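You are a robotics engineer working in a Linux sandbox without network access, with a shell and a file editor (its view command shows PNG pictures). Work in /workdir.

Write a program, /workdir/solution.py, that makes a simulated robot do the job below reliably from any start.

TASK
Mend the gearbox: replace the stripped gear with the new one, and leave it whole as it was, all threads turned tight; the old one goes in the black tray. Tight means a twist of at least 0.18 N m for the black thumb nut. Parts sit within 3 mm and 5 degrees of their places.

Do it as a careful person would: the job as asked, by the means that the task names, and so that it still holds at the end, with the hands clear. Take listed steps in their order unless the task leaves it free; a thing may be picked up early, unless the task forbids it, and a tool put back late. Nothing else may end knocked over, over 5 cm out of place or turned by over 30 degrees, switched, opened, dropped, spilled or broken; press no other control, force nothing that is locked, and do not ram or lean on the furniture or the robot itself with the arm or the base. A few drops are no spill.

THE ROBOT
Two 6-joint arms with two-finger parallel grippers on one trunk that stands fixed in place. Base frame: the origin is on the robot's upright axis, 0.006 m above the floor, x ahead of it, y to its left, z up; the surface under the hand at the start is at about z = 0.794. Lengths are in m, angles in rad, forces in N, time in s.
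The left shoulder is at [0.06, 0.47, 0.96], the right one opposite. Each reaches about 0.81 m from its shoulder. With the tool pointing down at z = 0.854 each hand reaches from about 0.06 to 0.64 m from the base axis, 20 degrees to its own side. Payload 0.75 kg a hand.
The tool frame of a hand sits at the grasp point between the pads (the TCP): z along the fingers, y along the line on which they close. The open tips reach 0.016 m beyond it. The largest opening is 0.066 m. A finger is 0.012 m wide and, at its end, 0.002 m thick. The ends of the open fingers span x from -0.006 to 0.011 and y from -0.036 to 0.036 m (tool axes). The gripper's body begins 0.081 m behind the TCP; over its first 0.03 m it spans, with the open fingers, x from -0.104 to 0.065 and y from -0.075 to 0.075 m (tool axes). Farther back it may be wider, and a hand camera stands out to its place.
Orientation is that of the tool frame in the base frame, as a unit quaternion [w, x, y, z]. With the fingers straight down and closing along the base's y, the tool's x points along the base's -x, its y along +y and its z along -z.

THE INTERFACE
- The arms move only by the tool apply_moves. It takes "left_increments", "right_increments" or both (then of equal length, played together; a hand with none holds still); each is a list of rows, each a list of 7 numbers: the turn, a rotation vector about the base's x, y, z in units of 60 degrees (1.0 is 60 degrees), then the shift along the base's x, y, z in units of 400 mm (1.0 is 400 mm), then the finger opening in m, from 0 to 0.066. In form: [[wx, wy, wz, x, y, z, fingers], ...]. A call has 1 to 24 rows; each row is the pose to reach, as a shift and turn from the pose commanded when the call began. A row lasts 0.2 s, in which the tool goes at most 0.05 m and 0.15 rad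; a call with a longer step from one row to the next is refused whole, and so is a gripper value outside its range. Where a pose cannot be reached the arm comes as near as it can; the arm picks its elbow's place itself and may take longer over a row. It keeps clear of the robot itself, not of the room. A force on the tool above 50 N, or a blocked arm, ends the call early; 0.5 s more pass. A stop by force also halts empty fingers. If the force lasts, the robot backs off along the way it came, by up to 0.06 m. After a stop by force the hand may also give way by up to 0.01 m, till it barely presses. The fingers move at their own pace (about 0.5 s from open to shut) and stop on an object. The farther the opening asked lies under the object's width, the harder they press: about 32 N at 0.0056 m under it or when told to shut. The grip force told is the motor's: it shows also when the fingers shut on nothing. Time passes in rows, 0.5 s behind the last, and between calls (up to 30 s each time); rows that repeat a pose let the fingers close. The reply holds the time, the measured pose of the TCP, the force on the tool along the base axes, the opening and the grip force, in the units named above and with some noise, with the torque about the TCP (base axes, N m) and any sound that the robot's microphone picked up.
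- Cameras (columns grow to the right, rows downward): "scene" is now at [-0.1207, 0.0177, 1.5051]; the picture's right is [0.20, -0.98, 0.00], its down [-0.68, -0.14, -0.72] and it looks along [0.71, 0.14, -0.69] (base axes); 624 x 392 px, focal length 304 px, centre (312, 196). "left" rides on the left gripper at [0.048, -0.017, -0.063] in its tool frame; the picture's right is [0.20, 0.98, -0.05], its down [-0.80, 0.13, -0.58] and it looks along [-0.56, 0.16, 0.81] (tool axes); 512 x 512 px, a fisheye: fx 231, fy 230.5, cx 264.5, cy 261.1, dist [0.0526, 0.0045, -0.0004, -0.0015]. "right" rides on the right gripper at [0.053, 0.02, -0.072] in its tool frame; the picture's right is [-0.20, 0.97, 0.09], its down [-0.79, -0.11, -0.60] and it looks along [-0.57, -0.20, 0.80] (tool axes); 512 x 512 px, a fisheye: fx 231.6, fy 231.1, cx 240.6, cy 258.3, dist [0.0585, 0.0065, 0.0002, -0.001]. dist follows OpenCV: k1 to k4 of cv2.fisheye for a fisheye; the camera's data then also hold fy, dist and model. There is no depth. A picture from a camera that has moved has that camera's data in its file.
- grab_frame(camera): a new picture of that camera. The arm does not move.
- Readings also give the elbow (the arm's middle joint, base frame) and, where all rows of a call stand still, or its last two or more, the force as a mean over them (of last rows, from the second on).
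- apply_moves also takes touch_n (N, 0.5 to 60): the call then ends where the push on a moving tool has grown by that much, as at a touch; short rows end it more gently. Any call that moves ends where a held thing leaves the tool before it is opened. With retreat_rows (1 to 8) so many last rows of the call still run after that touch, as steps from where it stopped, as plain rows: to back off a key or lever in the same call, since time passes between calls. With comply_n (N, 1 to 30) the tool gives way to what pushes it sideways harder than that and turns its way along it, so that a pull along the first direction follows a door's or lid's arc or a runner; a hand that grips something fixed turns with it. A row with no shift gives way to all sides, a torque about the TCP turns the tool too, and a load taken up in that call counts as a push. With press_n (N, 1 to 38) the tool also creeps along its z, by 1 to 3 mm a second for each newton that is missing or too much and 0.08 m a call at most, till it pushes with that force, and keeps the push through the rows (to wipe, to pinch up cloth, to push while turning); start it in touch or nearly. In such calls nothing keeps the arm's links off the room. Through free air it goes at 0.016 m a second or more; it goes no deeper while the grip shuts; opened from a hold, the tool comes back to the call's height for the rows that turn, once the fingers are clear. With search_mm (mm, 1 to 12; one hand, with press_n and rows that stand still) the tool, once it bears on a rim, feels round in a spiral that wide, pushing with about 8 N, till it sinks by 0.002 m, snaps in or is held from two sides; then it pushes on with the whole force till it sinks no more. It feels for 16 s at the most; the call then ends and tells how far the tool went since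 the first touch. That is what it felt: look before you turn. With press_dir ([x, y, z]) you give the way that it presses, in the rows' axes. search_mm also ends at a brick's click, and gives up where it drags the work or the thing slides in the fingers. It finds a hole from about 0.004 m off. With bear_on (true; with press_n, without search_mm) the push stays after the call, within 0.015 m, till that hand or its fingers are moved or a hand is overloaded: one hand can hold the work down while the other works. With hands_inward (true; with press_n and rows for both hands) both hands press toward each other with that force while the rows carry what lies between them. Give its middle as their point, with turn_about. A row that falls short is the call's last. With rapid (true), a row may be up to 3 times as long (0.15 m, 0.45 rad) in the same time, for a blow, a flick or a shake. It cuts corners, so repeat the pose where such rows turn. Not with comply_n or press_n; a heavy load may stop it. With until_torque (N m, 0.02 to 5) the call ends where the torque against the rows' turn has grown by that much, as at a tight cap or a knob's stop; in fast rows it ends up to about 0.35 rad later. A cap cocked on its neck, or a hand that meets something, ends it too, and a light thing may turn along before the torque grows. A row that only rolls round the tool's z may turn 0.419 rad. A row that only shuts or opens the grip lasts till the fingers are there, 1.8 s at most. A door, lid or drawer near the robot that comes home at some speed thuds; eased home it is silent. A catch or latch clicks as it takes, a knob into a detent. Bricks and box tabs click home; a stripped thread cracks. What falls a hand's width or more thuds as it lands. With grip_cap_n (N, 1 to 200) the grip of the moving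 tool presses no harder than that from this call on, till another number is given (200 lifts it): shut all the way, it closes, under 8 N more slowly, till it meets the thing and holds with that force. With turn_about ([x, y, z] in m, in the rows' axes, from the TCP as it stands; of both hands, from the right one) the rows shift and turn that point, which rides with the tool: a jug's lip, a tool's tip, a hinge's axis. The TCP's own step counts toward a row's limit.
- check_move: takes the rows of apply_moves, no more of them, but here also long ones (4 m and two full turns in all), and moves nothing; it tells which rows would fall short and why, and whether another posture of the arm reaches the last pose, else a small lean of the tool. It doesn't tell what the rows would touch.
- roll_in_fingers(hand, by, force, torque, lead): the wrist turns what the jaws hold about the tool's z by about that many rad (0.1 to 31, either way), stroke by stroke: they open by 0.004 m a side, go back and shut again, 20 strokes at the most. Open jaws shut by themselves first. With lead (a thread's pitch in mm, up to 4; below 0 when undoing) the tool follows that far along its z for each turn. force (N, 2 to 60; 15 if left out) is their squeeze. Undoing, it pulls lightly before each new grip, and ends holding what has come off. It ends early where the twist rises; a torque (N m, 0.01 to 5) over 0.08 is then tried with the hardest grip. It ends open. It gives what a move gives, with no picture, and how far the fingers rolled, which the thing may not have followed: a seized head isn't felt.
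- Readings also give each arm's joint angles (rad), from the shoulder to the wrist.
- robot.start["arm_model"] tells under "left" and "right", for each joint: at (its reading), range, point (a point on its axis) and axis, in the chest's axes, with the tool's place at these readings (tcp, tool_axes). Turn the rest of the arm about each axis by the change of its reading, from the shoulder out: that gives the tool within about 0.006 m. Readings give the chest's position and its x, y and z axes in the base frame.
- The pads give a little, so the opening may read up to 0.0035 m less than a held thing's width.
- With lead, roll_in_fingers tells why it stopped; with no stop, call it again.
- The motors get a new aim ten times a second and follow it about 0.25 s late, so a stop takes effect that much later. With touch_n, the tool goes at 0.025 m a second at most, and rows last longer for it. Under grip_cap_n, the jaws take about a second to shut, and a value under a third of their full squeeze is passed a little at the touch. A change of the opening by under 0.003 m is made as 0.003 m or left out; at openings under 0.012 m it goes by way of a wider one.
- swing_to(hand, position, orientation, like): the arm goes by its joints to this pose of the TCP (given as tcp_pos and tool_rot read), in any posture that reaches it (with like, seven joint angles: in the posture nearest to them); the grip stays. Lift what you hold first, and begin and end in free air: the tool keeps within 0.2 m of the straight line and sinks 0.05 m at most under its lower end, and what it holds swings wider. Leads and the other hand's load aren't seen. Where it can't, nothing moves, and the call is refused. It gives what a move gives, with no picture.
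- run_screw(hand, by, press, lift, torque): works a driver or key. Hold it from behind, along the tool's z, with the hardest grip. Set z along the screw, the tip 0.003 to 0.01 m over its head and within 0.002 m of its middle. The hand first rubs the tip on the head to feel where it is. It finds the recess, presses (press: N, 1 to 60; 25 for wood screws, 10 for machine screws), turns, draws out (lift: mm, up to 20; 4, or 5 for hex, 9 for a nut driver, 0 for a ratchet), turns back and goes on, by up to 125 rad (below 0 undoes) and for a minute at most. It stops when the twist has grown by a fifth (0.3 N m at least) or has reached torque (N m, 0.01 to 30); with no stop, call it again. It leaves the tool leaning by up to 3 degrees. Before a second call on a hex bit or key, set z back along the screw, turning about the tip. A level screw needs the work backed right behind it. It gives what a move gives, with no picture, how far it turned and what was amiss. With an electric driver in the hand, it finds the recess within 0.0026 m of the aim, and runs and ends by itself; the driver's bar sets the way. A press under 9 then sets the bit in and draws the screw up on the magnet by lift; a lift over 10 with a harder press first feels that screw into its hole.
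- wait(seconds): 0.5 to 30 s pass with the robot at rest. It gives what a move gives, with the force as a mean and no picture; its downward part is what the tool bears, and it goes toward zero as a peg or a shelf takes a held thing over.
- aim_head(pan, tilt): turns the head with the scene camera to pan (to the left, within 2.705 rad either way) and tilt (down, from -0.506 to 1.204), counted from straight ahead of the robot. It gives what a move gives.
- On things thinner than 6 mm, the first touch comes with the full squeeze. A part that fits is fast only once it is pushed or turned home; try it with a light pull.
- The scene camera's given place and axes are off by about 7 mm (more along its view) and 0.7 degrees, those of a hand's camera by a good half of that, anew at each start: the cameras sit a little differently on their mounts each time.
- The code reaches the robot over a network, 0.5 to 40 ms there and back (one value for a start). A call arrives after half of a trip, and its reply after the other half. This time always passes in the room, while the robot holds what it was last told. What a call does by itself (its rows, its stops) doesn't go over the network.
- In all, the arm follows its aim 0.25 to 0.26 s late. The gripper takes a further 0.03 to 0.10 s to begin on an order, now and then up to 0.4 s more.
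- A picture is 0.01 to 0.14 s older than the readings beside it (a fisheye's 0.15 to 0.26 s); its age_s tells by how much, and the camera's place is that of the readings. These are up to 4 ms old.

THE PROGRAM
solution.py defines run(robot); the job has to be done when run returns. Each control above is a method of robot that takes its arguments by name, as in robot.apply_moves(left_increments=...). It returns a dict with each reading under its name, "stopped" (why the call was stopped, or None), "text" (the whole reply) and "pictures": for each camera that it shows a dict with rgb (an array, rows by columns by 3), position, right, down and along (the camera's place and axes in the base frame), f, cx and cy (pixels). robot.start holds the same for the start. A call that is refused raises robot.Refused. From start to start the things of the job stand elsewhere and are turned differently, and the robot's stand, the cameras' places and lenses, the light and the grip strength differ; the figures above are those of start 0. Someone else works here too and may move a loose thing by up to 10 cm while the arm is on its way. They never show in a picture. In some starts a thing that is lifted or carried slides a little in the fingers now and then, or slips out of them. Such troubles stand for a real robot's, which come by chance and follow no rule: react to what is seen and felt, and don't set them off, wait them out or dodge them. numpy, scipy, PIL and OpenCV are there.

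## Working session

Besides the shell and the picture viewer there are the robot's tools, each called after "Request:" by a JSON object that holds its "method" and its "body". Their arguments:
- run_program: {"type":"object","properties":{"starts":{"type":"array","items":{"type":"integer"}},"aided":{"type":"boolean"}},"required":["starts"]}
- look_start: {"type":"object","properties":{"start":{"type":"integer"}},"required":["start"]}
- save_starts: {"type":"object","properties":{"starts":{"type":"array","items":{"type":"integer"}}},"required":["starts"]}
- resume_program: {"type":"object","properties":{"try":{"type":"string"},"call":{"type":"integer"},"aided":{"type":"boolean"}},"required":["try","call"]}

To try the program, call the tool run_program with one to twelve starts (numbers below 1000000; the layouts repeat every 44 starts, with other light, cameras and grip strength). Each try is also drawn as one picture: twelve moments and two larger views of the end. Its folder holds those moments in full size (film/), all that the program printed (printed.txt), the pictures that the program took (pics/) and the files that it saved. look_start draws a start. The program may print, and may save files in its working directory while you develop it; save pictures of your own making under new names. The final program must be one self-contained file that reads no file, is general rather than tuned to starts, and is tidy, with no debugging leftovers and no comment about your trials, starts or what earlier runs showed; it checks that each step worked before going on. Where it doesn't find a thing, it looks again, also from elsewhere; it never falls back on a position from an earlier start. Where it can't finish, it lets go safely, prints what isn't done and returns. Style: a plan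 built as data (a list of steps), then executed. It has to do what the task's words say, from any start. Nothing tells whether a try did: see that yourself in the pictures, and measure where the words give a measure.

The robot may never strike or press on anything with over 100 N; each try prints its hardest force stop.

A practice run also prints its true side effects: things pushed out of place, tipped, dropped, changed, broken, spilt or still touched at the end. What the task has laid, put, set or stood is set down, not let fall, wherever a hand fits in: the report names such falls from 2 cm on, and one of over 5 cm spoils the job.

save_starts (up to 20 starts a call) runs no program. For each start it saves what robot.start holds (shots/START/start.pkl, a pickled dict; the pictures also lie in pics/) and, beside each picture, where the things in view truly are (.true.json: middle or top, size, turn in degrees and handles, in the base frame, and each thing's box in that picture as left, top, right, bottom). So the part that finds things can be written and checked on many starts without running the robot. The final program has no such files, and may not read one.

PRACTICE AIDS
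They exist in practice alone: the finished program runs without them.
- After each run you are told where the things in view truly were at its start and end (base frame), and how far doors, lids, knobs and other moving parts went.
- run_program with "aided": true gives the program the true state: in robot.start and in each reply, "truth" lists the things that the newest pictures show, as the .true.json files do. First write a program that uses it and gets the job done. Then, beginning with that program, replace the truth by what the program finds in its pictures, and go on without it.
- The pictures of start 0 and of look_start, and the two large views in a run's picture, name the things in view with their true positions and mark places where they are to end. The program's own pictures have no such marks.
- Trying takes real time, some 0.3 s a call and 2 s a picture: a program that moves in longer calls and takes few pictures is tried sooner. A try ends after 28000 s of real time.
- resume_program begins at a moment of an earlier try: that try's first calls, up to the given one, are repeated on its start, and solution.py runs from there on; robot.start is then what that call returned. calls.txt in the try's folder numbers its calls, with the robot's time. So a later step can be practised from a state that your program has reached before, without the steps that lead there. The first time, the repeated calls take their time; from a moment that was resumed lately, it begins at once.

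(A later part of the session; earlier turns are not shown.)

View /workdir/dev/m.png

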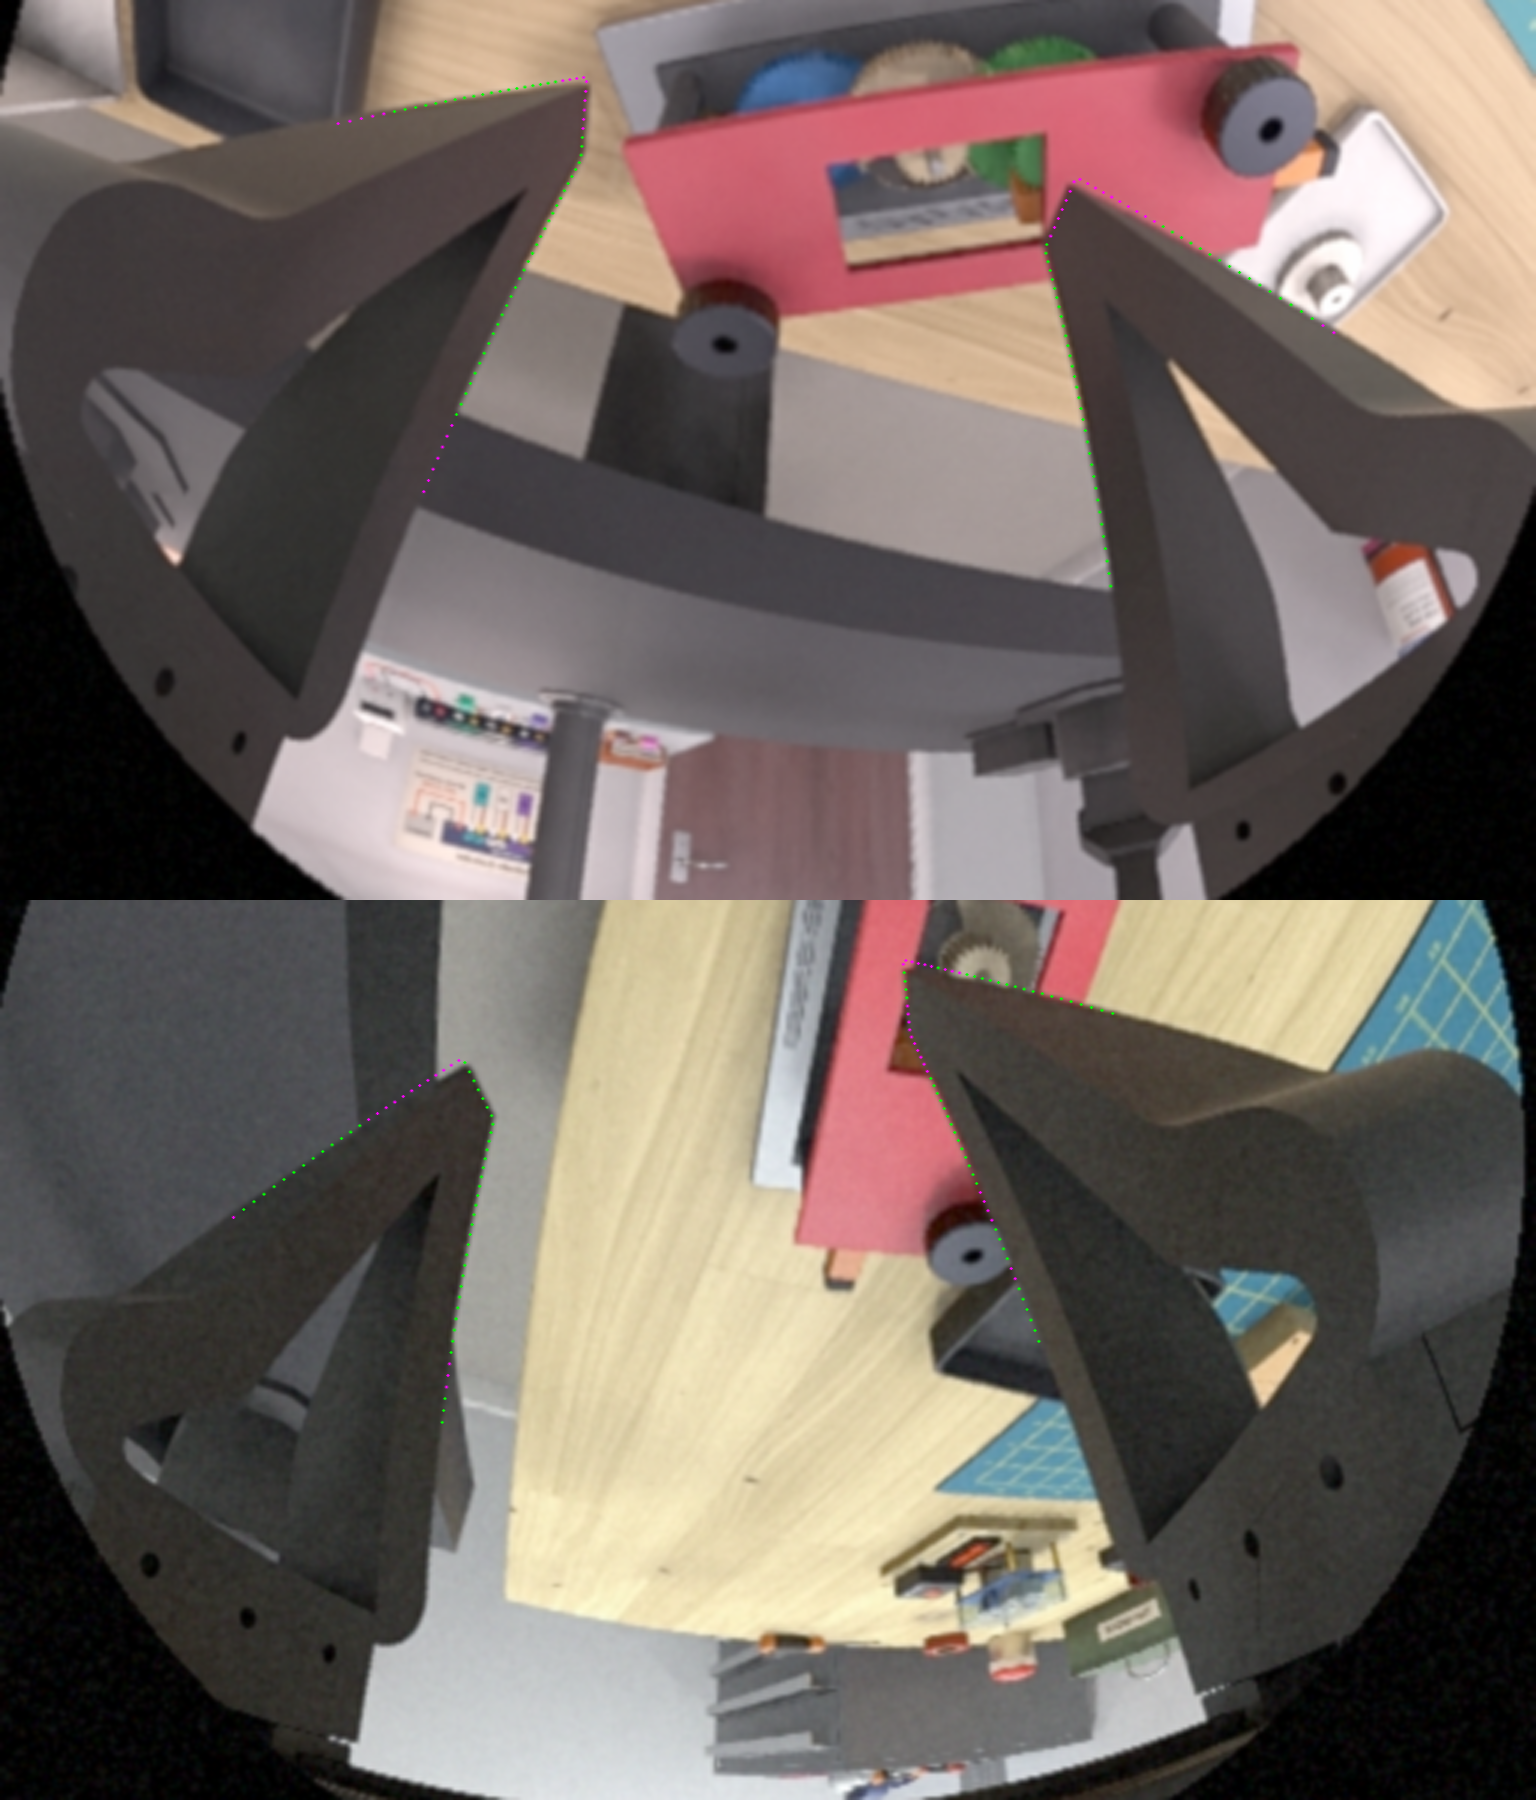

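```bash
cd /workdir && ls src dev runs && cat build.sh && cat src/a_geom.py src/b_view.py src/c_fit.py
```

```text
dev:
dims.py
errfit.py
errs.pkl
exp1.py
exp2.py
exp3.py
exp4.py
exp5.py
fingerfit.py
inner.pkl
inner.py
kin.py
lagchk.py
lib.py
m.png
mont.py
mounts.pkl
note.py
reach.py
t1.py
tmp.py

runs:
004_start1
005_start1
006_start2
006_start35
006_start39
007_start35
008_start21
009_start21
010_start21
011_start21
012_start21
013_start21
014_start12
014_start33
014_start42
014_start8

src:
a_geom.py
b_view.py
c_fit.py
d_models.py
e_arm.py
f_world.py
#!/bin/bash
cd /workdir; cat src/[a-y]_*.py "$@" > solution.py; python3 -m py_compile solution.py
from collections import namedtuple

import cv2
import numpy as np
from scipy import ndimage
from scipy.linalg import block_diag
from scipy.spatial import ConvexHull
from scipy.spatial.transform import Rotation

MM = 0.001
UP = np.array([0.0, 0.0, 1.0])
EDGE_NOISE = 0.7  # pixels


class Failure(Exception):
    """A step could not be done."""


# ---------------------------------------------------------------- geometry

def rot(vector):
    return cv2.Rodrigues(np.asarray(vector, float))[0]


def rotvec(matrix):
    return Rotation.from_matrix(matrix).as_rotvec()


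def frame(rotation=None, origin=(0, 0, 0)):
    pose = np.eye(4)
    if rotation is not None:
        pose[:3, :3] = rotation
    pose[:3, 3] = origin
    return pose


def level(origin, yaw=0.0):
    """An upright frame."""
    return frame(rot(UP * yaw), origin)


def inv(pose):
    return frame(pose[:3, :3].T, -pose[:3, :3].T @ pose[:3, 3])


def apply(pose, points):
    return np.asarray(points, float) @ pose[:3, :3].T + pose[:3, 3]


def shifted(pose, shift):
    return frame(pose[:3, :3], pose[:3, 3] + shift)


def nudge(six):
    """The motion given by a shift and a rotation vector."""
    return frame(rot(six[3:6]), six[:3])


def gap(goal, pose):
    """Shift and turn, in outer axes, that take pose to goal."""
    return np.r_[goal[:3, 3] - pose[:3, 3], rotvec(goal[:3, :3] @ pose[:3, :3].T)]


def moved(pose, six):
    return frame(rot(six[3:]) @ pose[:3, :3], pose[:3, 3] + six[:3])


def sized(pose, size):
    """A pose within a model, for that model at the given size."""
    return frame(pose[:3, :3], pose[:3, 3] * size)


def yaw_of(pose):
    return np.arctan2(pose[1, 0], pose[0, 0])


def tilt_of(pose):
    return np.arccos(np.clip(abs(pose[2, 2]), 0, 1))


def wrap(angle):
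    return (angle + np.pi) % (2 * np.pi) - np.pi


def norm(vectors):
    return np.linalg.norm(vectors, axis=-1)


def unit(vectors):
    return vectors / np.maximum(norm(vectors), 1e-12)[..., None]


# ---------------------------------------------------------------- pictures

class View:
    """A picture with its lens model and the camera's pose as the robot reads it."""

    def __init__(self, picture):
        self.rgb = cv2.GaussianBlur(picture["rgb"].astype(np.float32), (0, 0), 0.6)
        axes = np.column_stack([picture["right"], picture["down"], picture["along"]])
        self.pose = frame(Rotation.from_matrix(axes).as_matrix(), picture["position"])
        self.focal = np.array([picture["f"], picture.get("fy", picture["f"])])
        self.centre = np.array([picture["cx"], picture["cy"]]) - 0.5
        self.fisheye = picture.get("model") == "fisheye"
        self.dist = np.r_[np.asarray(picture["dist"])[::-1], 1.0] if self.fisheye else None

    def project(self, points):
        """Pixels of points given in the camera's axes."""
        if not self.fisheye:
            return points[..., :2] / np.maximum(points[..., 2:], 1e-6) * self.focal + self.centre
        side = np.maximum(np.hypot(points[..., 0], points[..., 1]), 1e-12)
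        angle = np.minimum(np.arctan2(side, points[..., 2]), 1.6)
        bent = angle * np.polyval(self.dist, angle ** 2)
        return points[..., :2] * (bent / side)[..., None] * self.focal + self.centre

    def rays(self, pixels):
        """Unit rays, in the camera's axes, through pixels."""
        flat = (np.asarray(pixels, float) - self.centre) / self.focal
        bent = np.maximum(norm(flat), 1e-12)
        angle = np.arctan(bent)
        for _ in range(8 if self.fisheye else 0):
            angle = bent / np.polyval(self.dist, np.minimum(angle, 1.4) ** 2)
        return np.concatenate([flat * (np.sin(angle) / bent)[..., None], np.cos(angle)[..., None]], -1)

    def shows(self, pixels, margin=6):
        size = np.array(self.rgb.shape[1::-1])
        inside = np.all((pixels > margin) & (pixels < size - 1 - margin), -1)
        return inside & (norm(pixels - self.centre) < 245 - margin) if self.fisheye else inside

    def sample(self, pixels, image=None):
        """Colours at a two-dimensional array of pixels."""
        image = self.rgb if image is None else image
        return cv2.remap(image, pixels.astype(np.float32), None, cv2.INTER_LINEAR,
                         borderMode=cv2.BORDER_REPLICATE)


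def strength(paint, rgb):
    """How strongly colours show a paint; it drops by about 1 across the outline of such a part."""
    r, g, b = np.moveaxis(np.log(rgb + 12.0), -1, 0)
    if paint == "red":
        return 1.6 * (r - g)
    if paint == "orange":
        return 0.9 * (r - g) + 0.6 * (r - b)
    if paint == "green":
        return 2.5 * (g - np.maximum(r, b))
    if paint == "blue":
        return 1.5 * (b - r)
    if paint == "white":
        return 2 * np.minimum(b, r) - r
    light = (r + g + b) / 3
    return -light if paint in ("dark", "black") else light


class Solid:
    """A convex piece of a model. With a paint its outline is matched; without, it only hides."""

    def __init__(self, corners, paint=None, hides=True):
        corners = np.asarray(corners, float) * MM
        hull = ConvexHull(corners)
        self.paint, self.hides, self.middle = paint, hides, corners.mean(0)
        self.radius = norm(corners - self.middle).max()
        self.planes = np.unique(hull.equations.round(8) + 0.0, axis=0)
        pairs = [(i, j, np.delete(hull.simplices[i], k))
                 for i, row in enumerate(hull.neighbors) for k, j in enumerate(row)
                 if i < j and hull.equations[i, :3] @ hull.equations[j, :3] < 0.9999]
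        self.faces = hull.equations[[(i, j) for i, j, _ in pairs]]
        self.ends = corners[[ends for _, _, ends in pairs]]

    def outline(self, eye):
        """Points and directions along the outline as seen from eye."""
        facing = self.faces @ np.r_[eye, 1.0] > 0
        ends = self.ends[facing[:, 0] != facing[:, 1]]
        spans = ends[:, 1] - ends[:, 0]
        counts = np.maximum(np.round(norm(spans) / (0.017 * norm(eye - self.middle))), 1).astype(int)
        edge = np.repeat(np.arange(len(ends)), counts)
        part = (np.arange(len(edge)) - (np.cumsum(counts) - counts)[edge] + 0.5) / counts[edge]
        return ends[edge, 0] + part[:, None] * spans[edge], unit(spans)[edge]

    def blocks(self, eye, points, beyond=1.0):
        """Which sight lines from eye to the points, stretched by the factor beyond, meet this solid."""
        rays = points - eye
        near = norm(np.cross(unit(rays), self.middle - eye)) < self.radius
        slope = rays[near] @ self.planes[:, :3].T
        cut = -(self.planes @ np.r_[eye, 1.0]) / np.where(abs(slope) < 1e-12, 1e-12, slope)
        enter = np.where(slope < 0, cut, 0).max(1, initial=0)
        leave = np.where(slope >= 0, cut, beyond).min(1, initial=beyond)
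        near[near] = leave - enter > 1e-3
        return near


def box(x0, x1, y0, y1, z0, z1, paint=None):
    return Solid([(x, y, z) for x in (x0, x1) for y in (y0, y1) for z in (z0, z1)], paint)


def disc(x, y, radius, z0, z1, paint=None, hides=True):
    count = int(np.clip(3 * radius, 12, 44))
    radius *= 2 / (1 + np.cos(np.pi / count))
    return Solid([(x + radius * np.cos(a), y + radius * np.sin(a), z)
                  for a in np.arange(count) * 2 * np.pi / count for z in (z0, z1)], paint, hides)


def scaled(pose, size):
    return pose @ np.diag([size, size, size, 1.0])


def hidden(things, points, paint=None):
    """Which points (camera axes) lie behind the things, or with a paint: in line with that paint."""
    mask = np.zeros(len(points), bool)
    for solids, pose in things:
        back = np.linalg.inv(pose)
        local = apply(back, points)
        for solid in solids:
            if solid.hides and paint in (None, solid.paint):
                mask |= solid.blocks(back[:3, 3], local, 1.0 if paint is None else 3.0)
    return mask


def match_outline(view, things, index, reach):
    """Pairs the visible outline points of one thing with the picture's edges within reach pixels.

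    Returns the model points, the edge pixels, the outward normals and the weights (0: no edge).
    """
    solids, pose = things[index]
    eye = np.linalg.inv(pose)[:3, 3]
    found = [(np.zeros((0, 3)), np.zeros((0, 2)), np.zeros((0, 2)), np.zeros(0))]
    for paint, body in sorted({(s.paint, s.hides) for s in solids if s.paint}):
        lines = [(*s.outline(eye), s.middle) for s in solids if (s.paint, s.hides) == (paint, body)]
        points = np.vstack([line[0] for line in lines])
        seen = apply(pose, points)
        along = np.vstack([line[1] for line in lines]) @ pose[:3, :3].T
        outward = np.vstack([line[0] - line[2] for line in lines]) @ pose[:3, :3].T
        across = unit(np.cross(along, seen))
        across *= (np.sign((across * outward).sum(1)) * norm(seen) / view.focal[0])[:, None]
        keep = view.shows(view.project(seen)) & ~hidden(things, 0.995 * seen + 0.3 * across)
        if body:
            others = things[:index] + things[index + 1:]
            keep &= ~hidden(things, seen + 2.5 * across, paint)
            keep &= ~hidden(others, 0.97 * seen + 2.5 * across) & ~hidden(others, 0.97 * seen - 2.5 * across)
        if not keep.any():
            continue
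        points, seen, along, across = points[keep], seen[keep], along[keep], across[keep]
        pixels = view.project(seen)
        tangent = unit(view.project(seen + 1e-4 * along) - pixels)
        normal = tangent[:, ::-1] * [1, -1]
        normal *= np.sign((normal * (view.project(seen + across) - pixels)).sum(1))[:, None]
        offset, weight = find_edges(view, pixels, normal, tangent, paint, reach)
        found.append((points, pixels + offset[:, None] * normal, normal, weight))
    return [np.concatenate(column) for column in zip(*found)]


def find_edges(view, pixels, normal, tangent, paint, reach):
    """Where the paint ends along each normal, in pixels, and how clear that edge is."""
    steps = np.arange(-reach - 4.0, reach + 4.01, 0.5)
    line = pixels[:, None] + steps[None, :, None] * normal[:, None]
    colours = np.mean([view.sample(line + side * tangent[:, None]) for side in (-1, 0, 1)], 0)
    value = strength(paint, colours)
    drop = np.roll(value, 3, 1) - np.roll(value, -3, 1)
    change = np.roll(colours, 1, 1) - np.roll(colours, -1, 1)
    if paint == "any":
        logs = np.log(colours + 12.0)
        step = np.roll(logs, 3, 1) - np.roll(logs, -3, 1)
        drop = abs(drop) + 2 * norm(step - step.mean(2, keepdims=True))
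    score = np.minimum(drop, 0.5 + 0.3 * drop) * (1 - 0.5 * (steps / (reach + 0.5)) ** 2)
    best = np.where(abs(steps) <= reach, score, -9).argmax(1)
    rows = np.arange(len(pixels))
    slope = (change * unit(colours[rows, best - 4] - colours[rows, best + 4])[:, None]).sum(2)
    offset = steps[best]
    for _ in range(3):
        mass = np.maximum(slope[:, 1:-1], 0) ** 2 * np.exp(-0.5 * ((steps[1:-1] - offset[:, None]) / 1.2) ** 2)
        offset = (mass @ steps[1:-1] + 1e-9 * offset) / (mass.sum(1) + 1e-9)
    return offset, np.clip((drop[rows, best] - 0.08) / 0.25, 0, 1)


class Fit:
    """Finds the numbers x for which the models of scene(x) lie on the edges in their pictures.

    scene(x) gives (view, things, count) for each picture: things are (solids, pose in the camera's
    axes), and the first count of them are matched. spread is how far x is expected to be from zero.
    """

    def __init__(self, scene, spread, reaches=(10, 6, 3, 2), start=None):
        spread = np.asarray(spread, float)
        self.scene, self.x = scene, np.zeros(len(spread)) if start is None else np.array(start, float)
        for reach in reaches:
            self.matches = [[match_outline(view, things, i, reach) for i in range(count)]
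                            for view, things, count in scene(self.x)]
            weight = np.concatenate([match[3] for row in self.matches for match in row])
            misses = self.misses(self.x)
            slopes = np.column_stack([(self.misses(self.x + 1e-3 * step) - misses) / 1e-3
                                      for step in np.diag(spread)])
            step = np.zeros(len(spread))
            for soft in (reach, 0.5 * reach, 0.3 * reach, 0.25 * reach, 0.25 * reach):
                trust = weight / (1 + ((misses + slopes @ step) / soft) ** 2) / EDGE_NOISE ** 2
                normal = slopes.T @ (slopes * trust[:, None]) + np.eye(len(spread))
                step = -np.linalg.solve(normal, slopes.T @ (trust * misses) + self.x / spread)
            self.x = self.x + step * spread
        self.covariance = np.linalg.inv(normal) * np.outer(spread, spread)
        good = (abs(self.misses(self.x)) < 1.2) & (weight > 0.2)
        sizes = np.cumsum([len(match[3]) for row in self.matches for match in row])
        self.supports = [part.sum() for part in np.split(good, sizes[:-1])]
        self.shares = [part.sum() / max(len(part), 12) for part in np.split(good, sizes[:-1])]
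        self.support, self.share = good.sum(), good.sum() / max(len(good), 12)

    def misses(self, x):
        return np.concatenate([((view.project(apply(pose, points)) - edges) * normals).sum(1)
                               for (view, things, _), row in zip(self.scene(x), self.matches)
                               for (_, pose), (points, edges, normals, _) in zip(things, row)])
```

```bash
cd /workdir && cat src/d_models.py src/e_arm.py src/f_world.py
```

```text
# ---------------------------------------------------------------- models (mm)

def finger(side, paint):
    """One finger, in tool axes, with its pad at y = 0."""
    blade = [(11, 0, 16), (-0.9, 0, 16), (8.8, 2.15, 16), (-0.9, 2, 16),
             (17.9, 21.6, -29.2), (21, 1.5, -29.2), (-17.2, 4.4, -29.2), (-15, 20, -29.2)]
    knuckle = [(x, y, z) for x, z in ((-17, -29), (20, -29), (34, -37), (40, -50), (30, -66), (-30, -66))
               for y in (4.5, 26)]
    flip = np.array([1, side, 1])
    return [Solid(blade * flip, paint), Solid(knuckle * flip)]


FINGERS = {side: finger(side, "dark") for side in (1, -1)}


def fingers(mount, opening):
    """Both fingers as things in the axes of the hand's camera."""
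    return [(FINGERS[side], inv(mount) @ frame(None, (0, side * opening / 2, 0))) for side in (1, -1)]


def gear(pinion, paint):
    return [disc(0, 0, 19.9, 0, 6, paint), disc(0, 0, pinion, 6, 18, paint),
            disc(0, 0, pinion, 17.99, 18, "light", False)]


def tray(height, paint):
    return [box(-48.5, 48.5, -48.5, 48.5, 0, height, paint)]


STUDS = [(-64, -19), (60, 19)]
SHAFTS = [(-38, 6), (-10, 6), (18, 6)]
BODY = [box(-89, 89, -40.8, 40.8, 0, 10, "any"), box(-76, 76, -29, 29, 10, 13, "dark"),
        disc(66, -24, 4, 13, 47, "dark"), disc(-68, 23, 4, 13, 47, "dark"),
        box(-73, -55, -5, 17, 13, 45), box(48, 76, -18, -1, 13, 40),
        disc(-38, 6, 19.9, 14, 20, "blue"), disc(-38, 6, 7.9, 20, 32, "blue"),
        *[disc(x, y, 7, 13, 47, "dark") for x, y in STUDS], *[disc(x, y, 2.6, 47, 59) for x, y in STUDS]]
COVER = [box(-76, -34, -29, 29, 0, 5, "red"), box(14.5, 76, -29, 29, 0, 5, "red"),
         box(-34, 14.5, -29, -16, 0, 5, "red"), box(-34, 14.5, 16, 29, 0, 5, "red")]
NUT = [disc(0, 0, 12.5, 4.7, 14, "black"), disc(0, 0, 7, 0, 4.7), disc(0, 0, 3.1, 13.99, 14, "black", False)]
ROD = [box(-46.3, 40, -5, 5, 0, 10.7, "orange"), box(40, 46.3, -5, 5, 0, 10.7, "black")]
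BLACK_TRAY, WHITE_TRAY = tray(24, "black"), tray(10, "white")


# ---------------------------------------------------------------- arms

JOINTS = [0, 1, 3, 4, 5, 6]
STIFFNESS = np.array([80.0, 80.0, 80.0, 10.0, 10.0, 10.0])  # N m per rad
JUMP = np.array([2.0, 7.0, 7.0, 7.0, 7.0, 7.0]) * 1e-3  # how far a joint slips once it breaks loose, rad
SAG = np.array([0.0, -18.0, 0.0, 0.0, -16.0, 0.0]) * 1e-3  # lag that bears the arm's weight, rad
ELBOW_LEAST = 0.35
ROLL_MOST = 2.98
LEAN_FIRST = np.array([1, 1, 1, 0.02, 0.02, 0.02])
WIDE = 0.066
DOWN = np.diag([-1.0, 1.0, -1.0])


def pointing_down(position, yaw):
    """A tool pose with the fingers down and the camera looking along yaw."""
    return frame(rot(UP * yaw) @ DOWN, position)


Shot = namedtuple("Shot", "view angles opening")


class Arm:
    """One arm: its kinematics, its friction and what is known about its true pose."""

    def __init__(self, robot, side, unknowns):
        self.robot, self.side = robot, side
        self.offset, self.bend, self.play = unknowns.reshape(3, 6)  # kept up to date by World
        model, chest = robot.start["arm_model"][side], np.array(robot.start["chest position"])
        self.axes = unit(np.array(model["axis"])[JOINTS])
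        self.pivots = np.array(model["point"])[JOINTS] + chest
        self.zero = np.array(model["at"])[JOINTS]
        self.tool = frame(Rotation.from_matrix(np.array(model["tool_axes"]).T).as_matrix(), model["tcp"] + chest)
        self.shoulder = self.pivots[1]
        self.hand_length = norm(self.tool[:3, 3] - self.pivots[4])
        self.undoing = -np.sign(self.axes[5] @ self.tool[:3, 2])  # the way the last joint undoes a nut
        self.band = np.array([2.5, 20.0, 9.0, 4.0, 4.0, 4.0]) * 1e-3  # lag that friction causes, rad
        self.jaws = WIDE
        self.take(robot.start)
        self.sag = SAG
        self.aim = self.solve(pointing_down(self.pose[:3, 3], 0), self.angles) - self.sag
        self.bracket = inv(self.pose) @ View(robot.start["pictures"][side]).pose

    def forward(self, angles):
        """The tool's pose and the Jacobian at these joint angles."""
        pose, axes, pivots = np.eye(4), [], []
        for axis, pivot, angle in zip(self.axes, self.pivots, angles - self.zero):
            axes.append(pose[:3, :3] @ axis)
            pivots.append(apply(pose, pivot))
            turn = rot(axis * angle)
            pose = pose @ frame(turn, pivot - turn @ pivot)
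        pose = pose @ self.tool
        return pose, np.hstack([np.cross(axes, pose[:3, 3] - pivots), axes]).T

    def solve(self, goal, angles):
        """Joint angles near the given ones that reach goal, or come near it with the elbow still bent."""
        for _ in range(30):
            pose, jacobian = self.forward(angles + self.offset)
            miss = gap(goal, moved(pose, self.play))
            if norm(miss) < 1e-5:
                break
            step = np.linalg.solve(jacobian.T @ jacobian + 1e-5 * np.eye(6), jacobian.T @ miss)
            if angles[2] + step[2] < ELBOW_LEAST:
                step[2] = ELBOW_LEAST - angles[2]
                rest = np.arange(6) != 2
                step[rest] = np.linalg.lstsq(jacobian[:, rest] * LEAN_FIRST[:, None],
                                             (miss - jacobian[:, 2] * step[2]) * LEAN_FIRST, rcond=None)[0]
            angles = angles + step * min(1.0, 0.4 / max(abs(step).max(), 1e-9))
            if norm(step) < 1e-5:
                break
        return angles

    def take(self, reply):
        """Takes in the readings of a reply."""
        self.reply = reply
        position = np.array(reply[self.side + "_tcp_pos"])
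        angles = np.array(reply[self.side + "_joint angles"])[JOINTS]
        pose, jacobian = self.forward(angles)
        self.angles = angles + np.linalg.pinv(jacobian[:3]) @ (position - pose[:3, 3])
        self.jacobian = jacobian
        self.opening = reply[self.side + "_opening"]

    def pose_at(self, angles):
        """The best knowledge of the tool's true pose at these readings."""
        return moved(self.forward(angles + self.offset)[0], self.play)

    @property
    def pose(self):
        return self.pose_at(self.angles)

    @property
    def mount(self):
        """The camera's true pose in the tool's axes."""
        return nudge(self.bend) @ self.bracket

    @property
    def lag(self):
        return self.aim - self.angles

    def follow(self, path, **options):
        """Commands a list of joint angles, in as many rows and calls as that takes; False if stopped."""
        origin, rows = self.forward(self.aim + self.sag)[0], []
        for angles in path:
            change = angles - self.aim
            six = self.forward(self.aim + change / 2)[1] @ change
            count = int(max(norm(six[:3]) / 0.044, norm(six[3:]) / (0.135 if change[:5].any() else 0.4))) + 1
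            rows += [self.forward(self.aim + self.sag + change * k / count)[0] for k in range(1, count + 1)]
            self.aim = angles
        self.flicked = np.zeros(6, bool)
        for first in range(0, len(rows), 24):
            steps = [gap(row, origin) for row in rows[first:first + 24]]
            steps = [np.r_[step[3:] / np.radians(60), step[:3] / 0.4, self.jaws].tolist() for step in steps]
            self.take(self.robot.apply_moves(**{self.side + "_increments": steps}, **options))
            if self.reply["stopped"] or "out of reach" in self.reply["text"]:
                self.aim = self.angles - self.sag
                return False
            origin = rows[first + len(steps) - 1]
        return True

    def relax(self):
        """In free air, a lag beyond friction counts as sag."""
        excess = self.lag - np.clip(self.lag, -self.band, self.band)
        self.aim, self.sag = self.aim - excess, self.sag + excess

    def go(self, *goals, pace=0.03):
        """Moves through free air along straight lines, leading each joint by its friction."""
        angles, lag, path = self.angles, self.lag, []
        for goal in goals:
            end = self.solve(goal, angles)
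            roll = np.clip(wrap(end[5]), -ROLL_MOST, ROLL_MOST)
            origin = self.pose_at(angles)
            six = gap(self.pose_at(np.r_[end[:5], angles[5]]), origin)
            count = int(max(norm(six[:3]) / pace, norm(six[3:]) / 0.12)) + 1
            straight = angles
            for k, turned in enumerate(np.linspace(angles[5], roll, count + 1)[1:], 1):
                straight = self.solve(moved(origin, six * k / count), straight)
                ahead = np.r_[straight[:5], turned]
                lag = np.clip(lag + 4 * (ahead - angles) * self.band / JUMP, -self.band, self.band)
                angles = ahead
                path.append(angles + lag)
        self.follow(path)
        note("go", self.lag * 1000, round(self.angles[5], 2))
        self.relax()

    def roll(self, angle, **options):
        """Turns the last joint alone to this angle."""
        return self.follow([np.r_[self.aim[:5], angle]], **options)

    def push(self, force):
        """Bears down with about this many newtons beyond friction; below zero it pulls up."""
        aim = self.aim.copy()
        aim[1] = self.angles[1] + np.sign(force) * self.band[1] - force * self.jacobian[2, 1] / STIFFNESS[1]
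        self.follow([aim] * 2)

    def upright(self, position):
        """The pose at position with the fingers straight down and the wrist turned as it is."""
        return pointing_down(position, yaw_of(self.pose) + np.pi)

    def trim(self, goal, tolerance, point=(0, 0, 0), landing=0.0):
        """Brings a point of the tool over its goal with the wrist alone, which has the least friction."""
        for _ in range(12):
            lever = self.pose[:3, :3] @ point
            slopes = self.jacobian[:3] + np.cross(self.jacobian[3:].T, lever).T
            miss = apply(goal, point) - apply(self.pose, point)
            if landing:
                miss -= slopes[:, 1] * miss[2] / slopes[2, 1]
            note("trim", miss * 1000, self.lag * 1000)
            if norm(miss[:2]) < tolerance:
                return True
            need = np.zeros(6)
            need[3:5] = np.linalg.solve(slopes[:2, 3:5], miss[:2])
            active = abs(need) * norm(slopes[:2].T) > 0.65 * tolerance
            self.aim = np.where(active & self.flicked, self.angles + 0.3 * need, self.aim)
            end = self.angles + np.where(active, need, self.lag)
            away = end - active * 0.025
            self.follow([away, away, end, end])
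            self.flicked = active
        return False

    def reach(self, goal, tolerance=0.6 * MM, height=1.2 * MM, **trim):
        """Moves to goal and corrects what friction leaves."""
        for _ in range(6):
            self.go(goal, pace=0.012)
            miss = gap(goal, self.pose)
            note("reach", miss * 1000, self.lag * 1000)
            if abs(miss[2]) < height and norm(miss[:2]) < 2.5 * MM:
                break
        return self.trim(goal, tolerance, **trim)

    def grip(self, opening, force=200):
        self.jaws = opening
        self.follow([self.aim] * 4, grip_cap_n=force)

    def snap(self):
        """A picture of the hand's camera with the readings that go with it, taken at rest."""
        self.take(self.robot.wait(seconds=0.5))
        return Shot(View(self.robot.grab_frame(camera=self.side)["pictures"][self.side]), self.angles, self.opening)

    def calibrate(self, shots):
        """Finds where the camera truly sits from the fingers' outlines."""
        fit = Fit(lambda x: [(shot.view, fingers(moved(self.bracket, x), shot.opening), 2) for shot in shots],
                  [4 * MM] * 3 + [0.002] * 3, (45, 30, 16, 8, 4, 2, 2))
        note("calibrate", self.side, fit.x * 1000, fit.share)
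        if fit.share < 0.5:
            raise Failure(f"the {self.side} camera does not show the fingers")
        self.bracket = moved(self.bracket, fit.x)


# ---------------------------------------------------------------- what is where

PLAY = np.repeat([0.4 * MM, 0.004], 3)  # how far a free hand strays from its calibrated pose
STRAIN = np.repeat([1.5 * MM, 0.02], 3)  # the same for a hand that touches the gearbox
SLIDE = np.array([3 * MM, 3 * MM, 0, 0.04])  # how far a touch may move the gearbox
NEAR, FAR = (8, 4, 2), (30, 18, 10, 5, 3, 2)  # pixels within which edges are sought, round by round


class Part:
    """A loose thing. Its holder is None on the table, the world in the gearbox, or an arm."""

    def __init__(self, name, solids, half, height, seat=None, grip=(0, 0, 0), width=0, free=0):
        self.name, self.solids = name, solids
        self.half, self.height = np.array(half) * MM, height * MM
        self.round = half[0] == half[1]
        self.seat = None if seat is None else level(np.array(seat) * MM)
        self.grip, self.width = np.array(grip) * MM, width * MM  # where the fingertips go, and how far apart
        self.free = free * MM  # the lift that frees it from its seat
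        self.holder, self.local = None, None


class World:
    """The gearbox's pose and size and the arms' errors, estimated together, and where the parts are."""

    def __init__(self, robot):
        self.state = np.r_[0.4, 0.0, 0.8, 0.0, 1.0, np.zeros(36)]
        self.covariance = np.diag(np.r_[0.02, 0.02, 0.015, 0.1, 0.05, np.zeros(36)] ** 2)
        self.slots = {}
        for side, first in (("left", 5), ("right", 23)):
            arm = Arm(robot, side, self.state[first:first + 18])
            self.slots[arm] = np.arange(first, first + 18)
            offsets = np.linalg.inv(np.eye(6) / 0.06 ** 2 + arm.jacobian[:3].T @ arm.jacobian[:3] / 0.006 ** 2)
            self.covariance[first:first + 12, first:first + 12] = block_diag(
                offsets, np.diag(np.repeat([0.6 * MM, 0.012], 3) ** 2))
        self.arms = list(self.slots)
        self.nuts = [Part(f"{name} nut", NUT, (12.5, 12.5), 14, (*stud, 52), (0, 0, 4), 25, 7)
                     for name, stud in zip(("first", "second"), STUDS)]
        self.cover = Part("cover", COVER, (76, 29), 5, (0, 0, 47), (0, 0, -2), 58, 12)
        self.rod = Part("rod", ROD, (46.3, 5), 11, (55.5, -9.3, 35), (-14, 0, 3), 10, 11)
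        self.green = Part("green gear", gear(9.8, "green"), (20, 20), 18, (*SHAFTS[2], 28), (0, 0, 9), 19.6, 18)
        self.old, self.new = [Part(name, gear(7.9, "ivory"), (20, 20), 18, (*SHAFTS[1], 21), (0, 0, 9), 15.8, 25)
                              for name in ("stripped gear", "new gear")]
        self.bin = Part("black tray", BLACK_TRAY, (48.5, 48.4), 24)
        self.spares = Part("white tray", WHITE_TRAY, (48.5, 48.4), 10)
        for part in (*self.nuts, self.cover, self.rod, self.green, self.old):
            part.holder, part.local = self, part.seat
        self.parts = [*self.nuts, self.cover, self.rod, self.green, self.old, self.new]

    @property
    def box(self):
        return level(self.state[:3], self.state[3])

    @property
    def table(self):
        return self.state[2]

    @property
    def size(self):
        return self.state[4]

    def seat(self, part):
        return self.box @ sized(part.seat, self.size)

    def pose(self, part):
        if part.holder is self:
            return self.box @ sized(part.local, self.size)
        return part.holder.pose @ part.local if part.holder else part.local

    def assign(self, part, holder, pose=None):
        """Notes what holds a part, and its pose if that is new."""
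        pose = self.pose(part) if pose is None else pose
        if holder is self:
            pose = sized(inv(self.box) @ pose, 1 / self.size)
        elif holder:
            pose = inv(holder.pose) @ pose
        part.holder, part.local = holder, pose

    def loosen(self, spread=SLIDE):
        """Allows for the gearbox having moved."""
        self.covariance[:4, :4] += np.diag(spread ** 2)

    def observe(self, arm, shot, part=None, spread=(), play=PLAY, reaches=NEAR):
        """Fits the gearbox, and a part that is about spread off, to a hand picture; see accept."""
        slots = self.slots[arm]
        arm.play[:] = self.covariance[slots[12:]] = self.covariance[:, slots[12:]] = 0
        self.covariance[slots, slots] += np.r_[np.full(6, 2e-4), np.zeros(6), play] ** 2
        known, before = np.r_[:5, slots], self.state.copy()
        gain = self.covariance[:, known] @ np.linalg.inv(np.linalg.cholesky(self.covariance[np.ix_(known, known)])).T
        fitted = [p for p in self.parts if p.holder is self and p is not part]
        loose = {p: SEATED[p.name] for p in fitted if p.name in SEATED}
        matched = [p for p in fitted if p not in self.nuts]
        if self.cover.holder is self:
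            matched = [p for p in matched if p in loose]
        if part:
            loose, matched = {part: spread, **loose}, [part] + matched
        others = [p for p in self.parts if p.holder in (self, arm) and p not in matched]

        def scene(x):
            self.state[:] = before + gain @ x[:len(known)]
            eye = inv(arm.pose_at(shot.angles) @ arm.mount)
            moves = dict(zip(loose, map(nudge, x[len(known):].reshape(-1, 6))))
            things = [(BODY, scaled(eye @ self.box, self.size))]
            things += [(p.solids, scaled(eye @ self.pose(p) @ moves.get(p, np.eye(4)), self.size))
                       for p in matched + others]
            things += fingers(arm.mount, shot.opening)
            self.state[:] = before
            return [(shot.view, things, 1 + len(matched))]

        fit = Fit(scene, np.concatenate([np.ones(len(known)), *loose.values()]), reaches)
        fit.gain, fit.part = gain, part
        return fit

    def accept(self, fit):
        """Takes over what observe found."""
        count = fit.gain.shape[1]
        self.state += fit.gain @ fit.x[:count]
        self.covariance -= fit.gain @ (np.eye(count) - fit.covariance[:count, :count]) @ fit.gain.T
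        if fit.part:
            self.assign(fit.part, fit.part.holder, self.pose(fit.part) @ nudge(fit.x[count:count + 6]))


SEATED = {"cover": [0.7 * MM, 0.7 * MM, 0.1 * MM, 0.002, 0.002, 0.01],
          "rod": [3 * MM, 0.5 * MM, 0.2 * MM, 0.01, 0.01, 0.02]}
```

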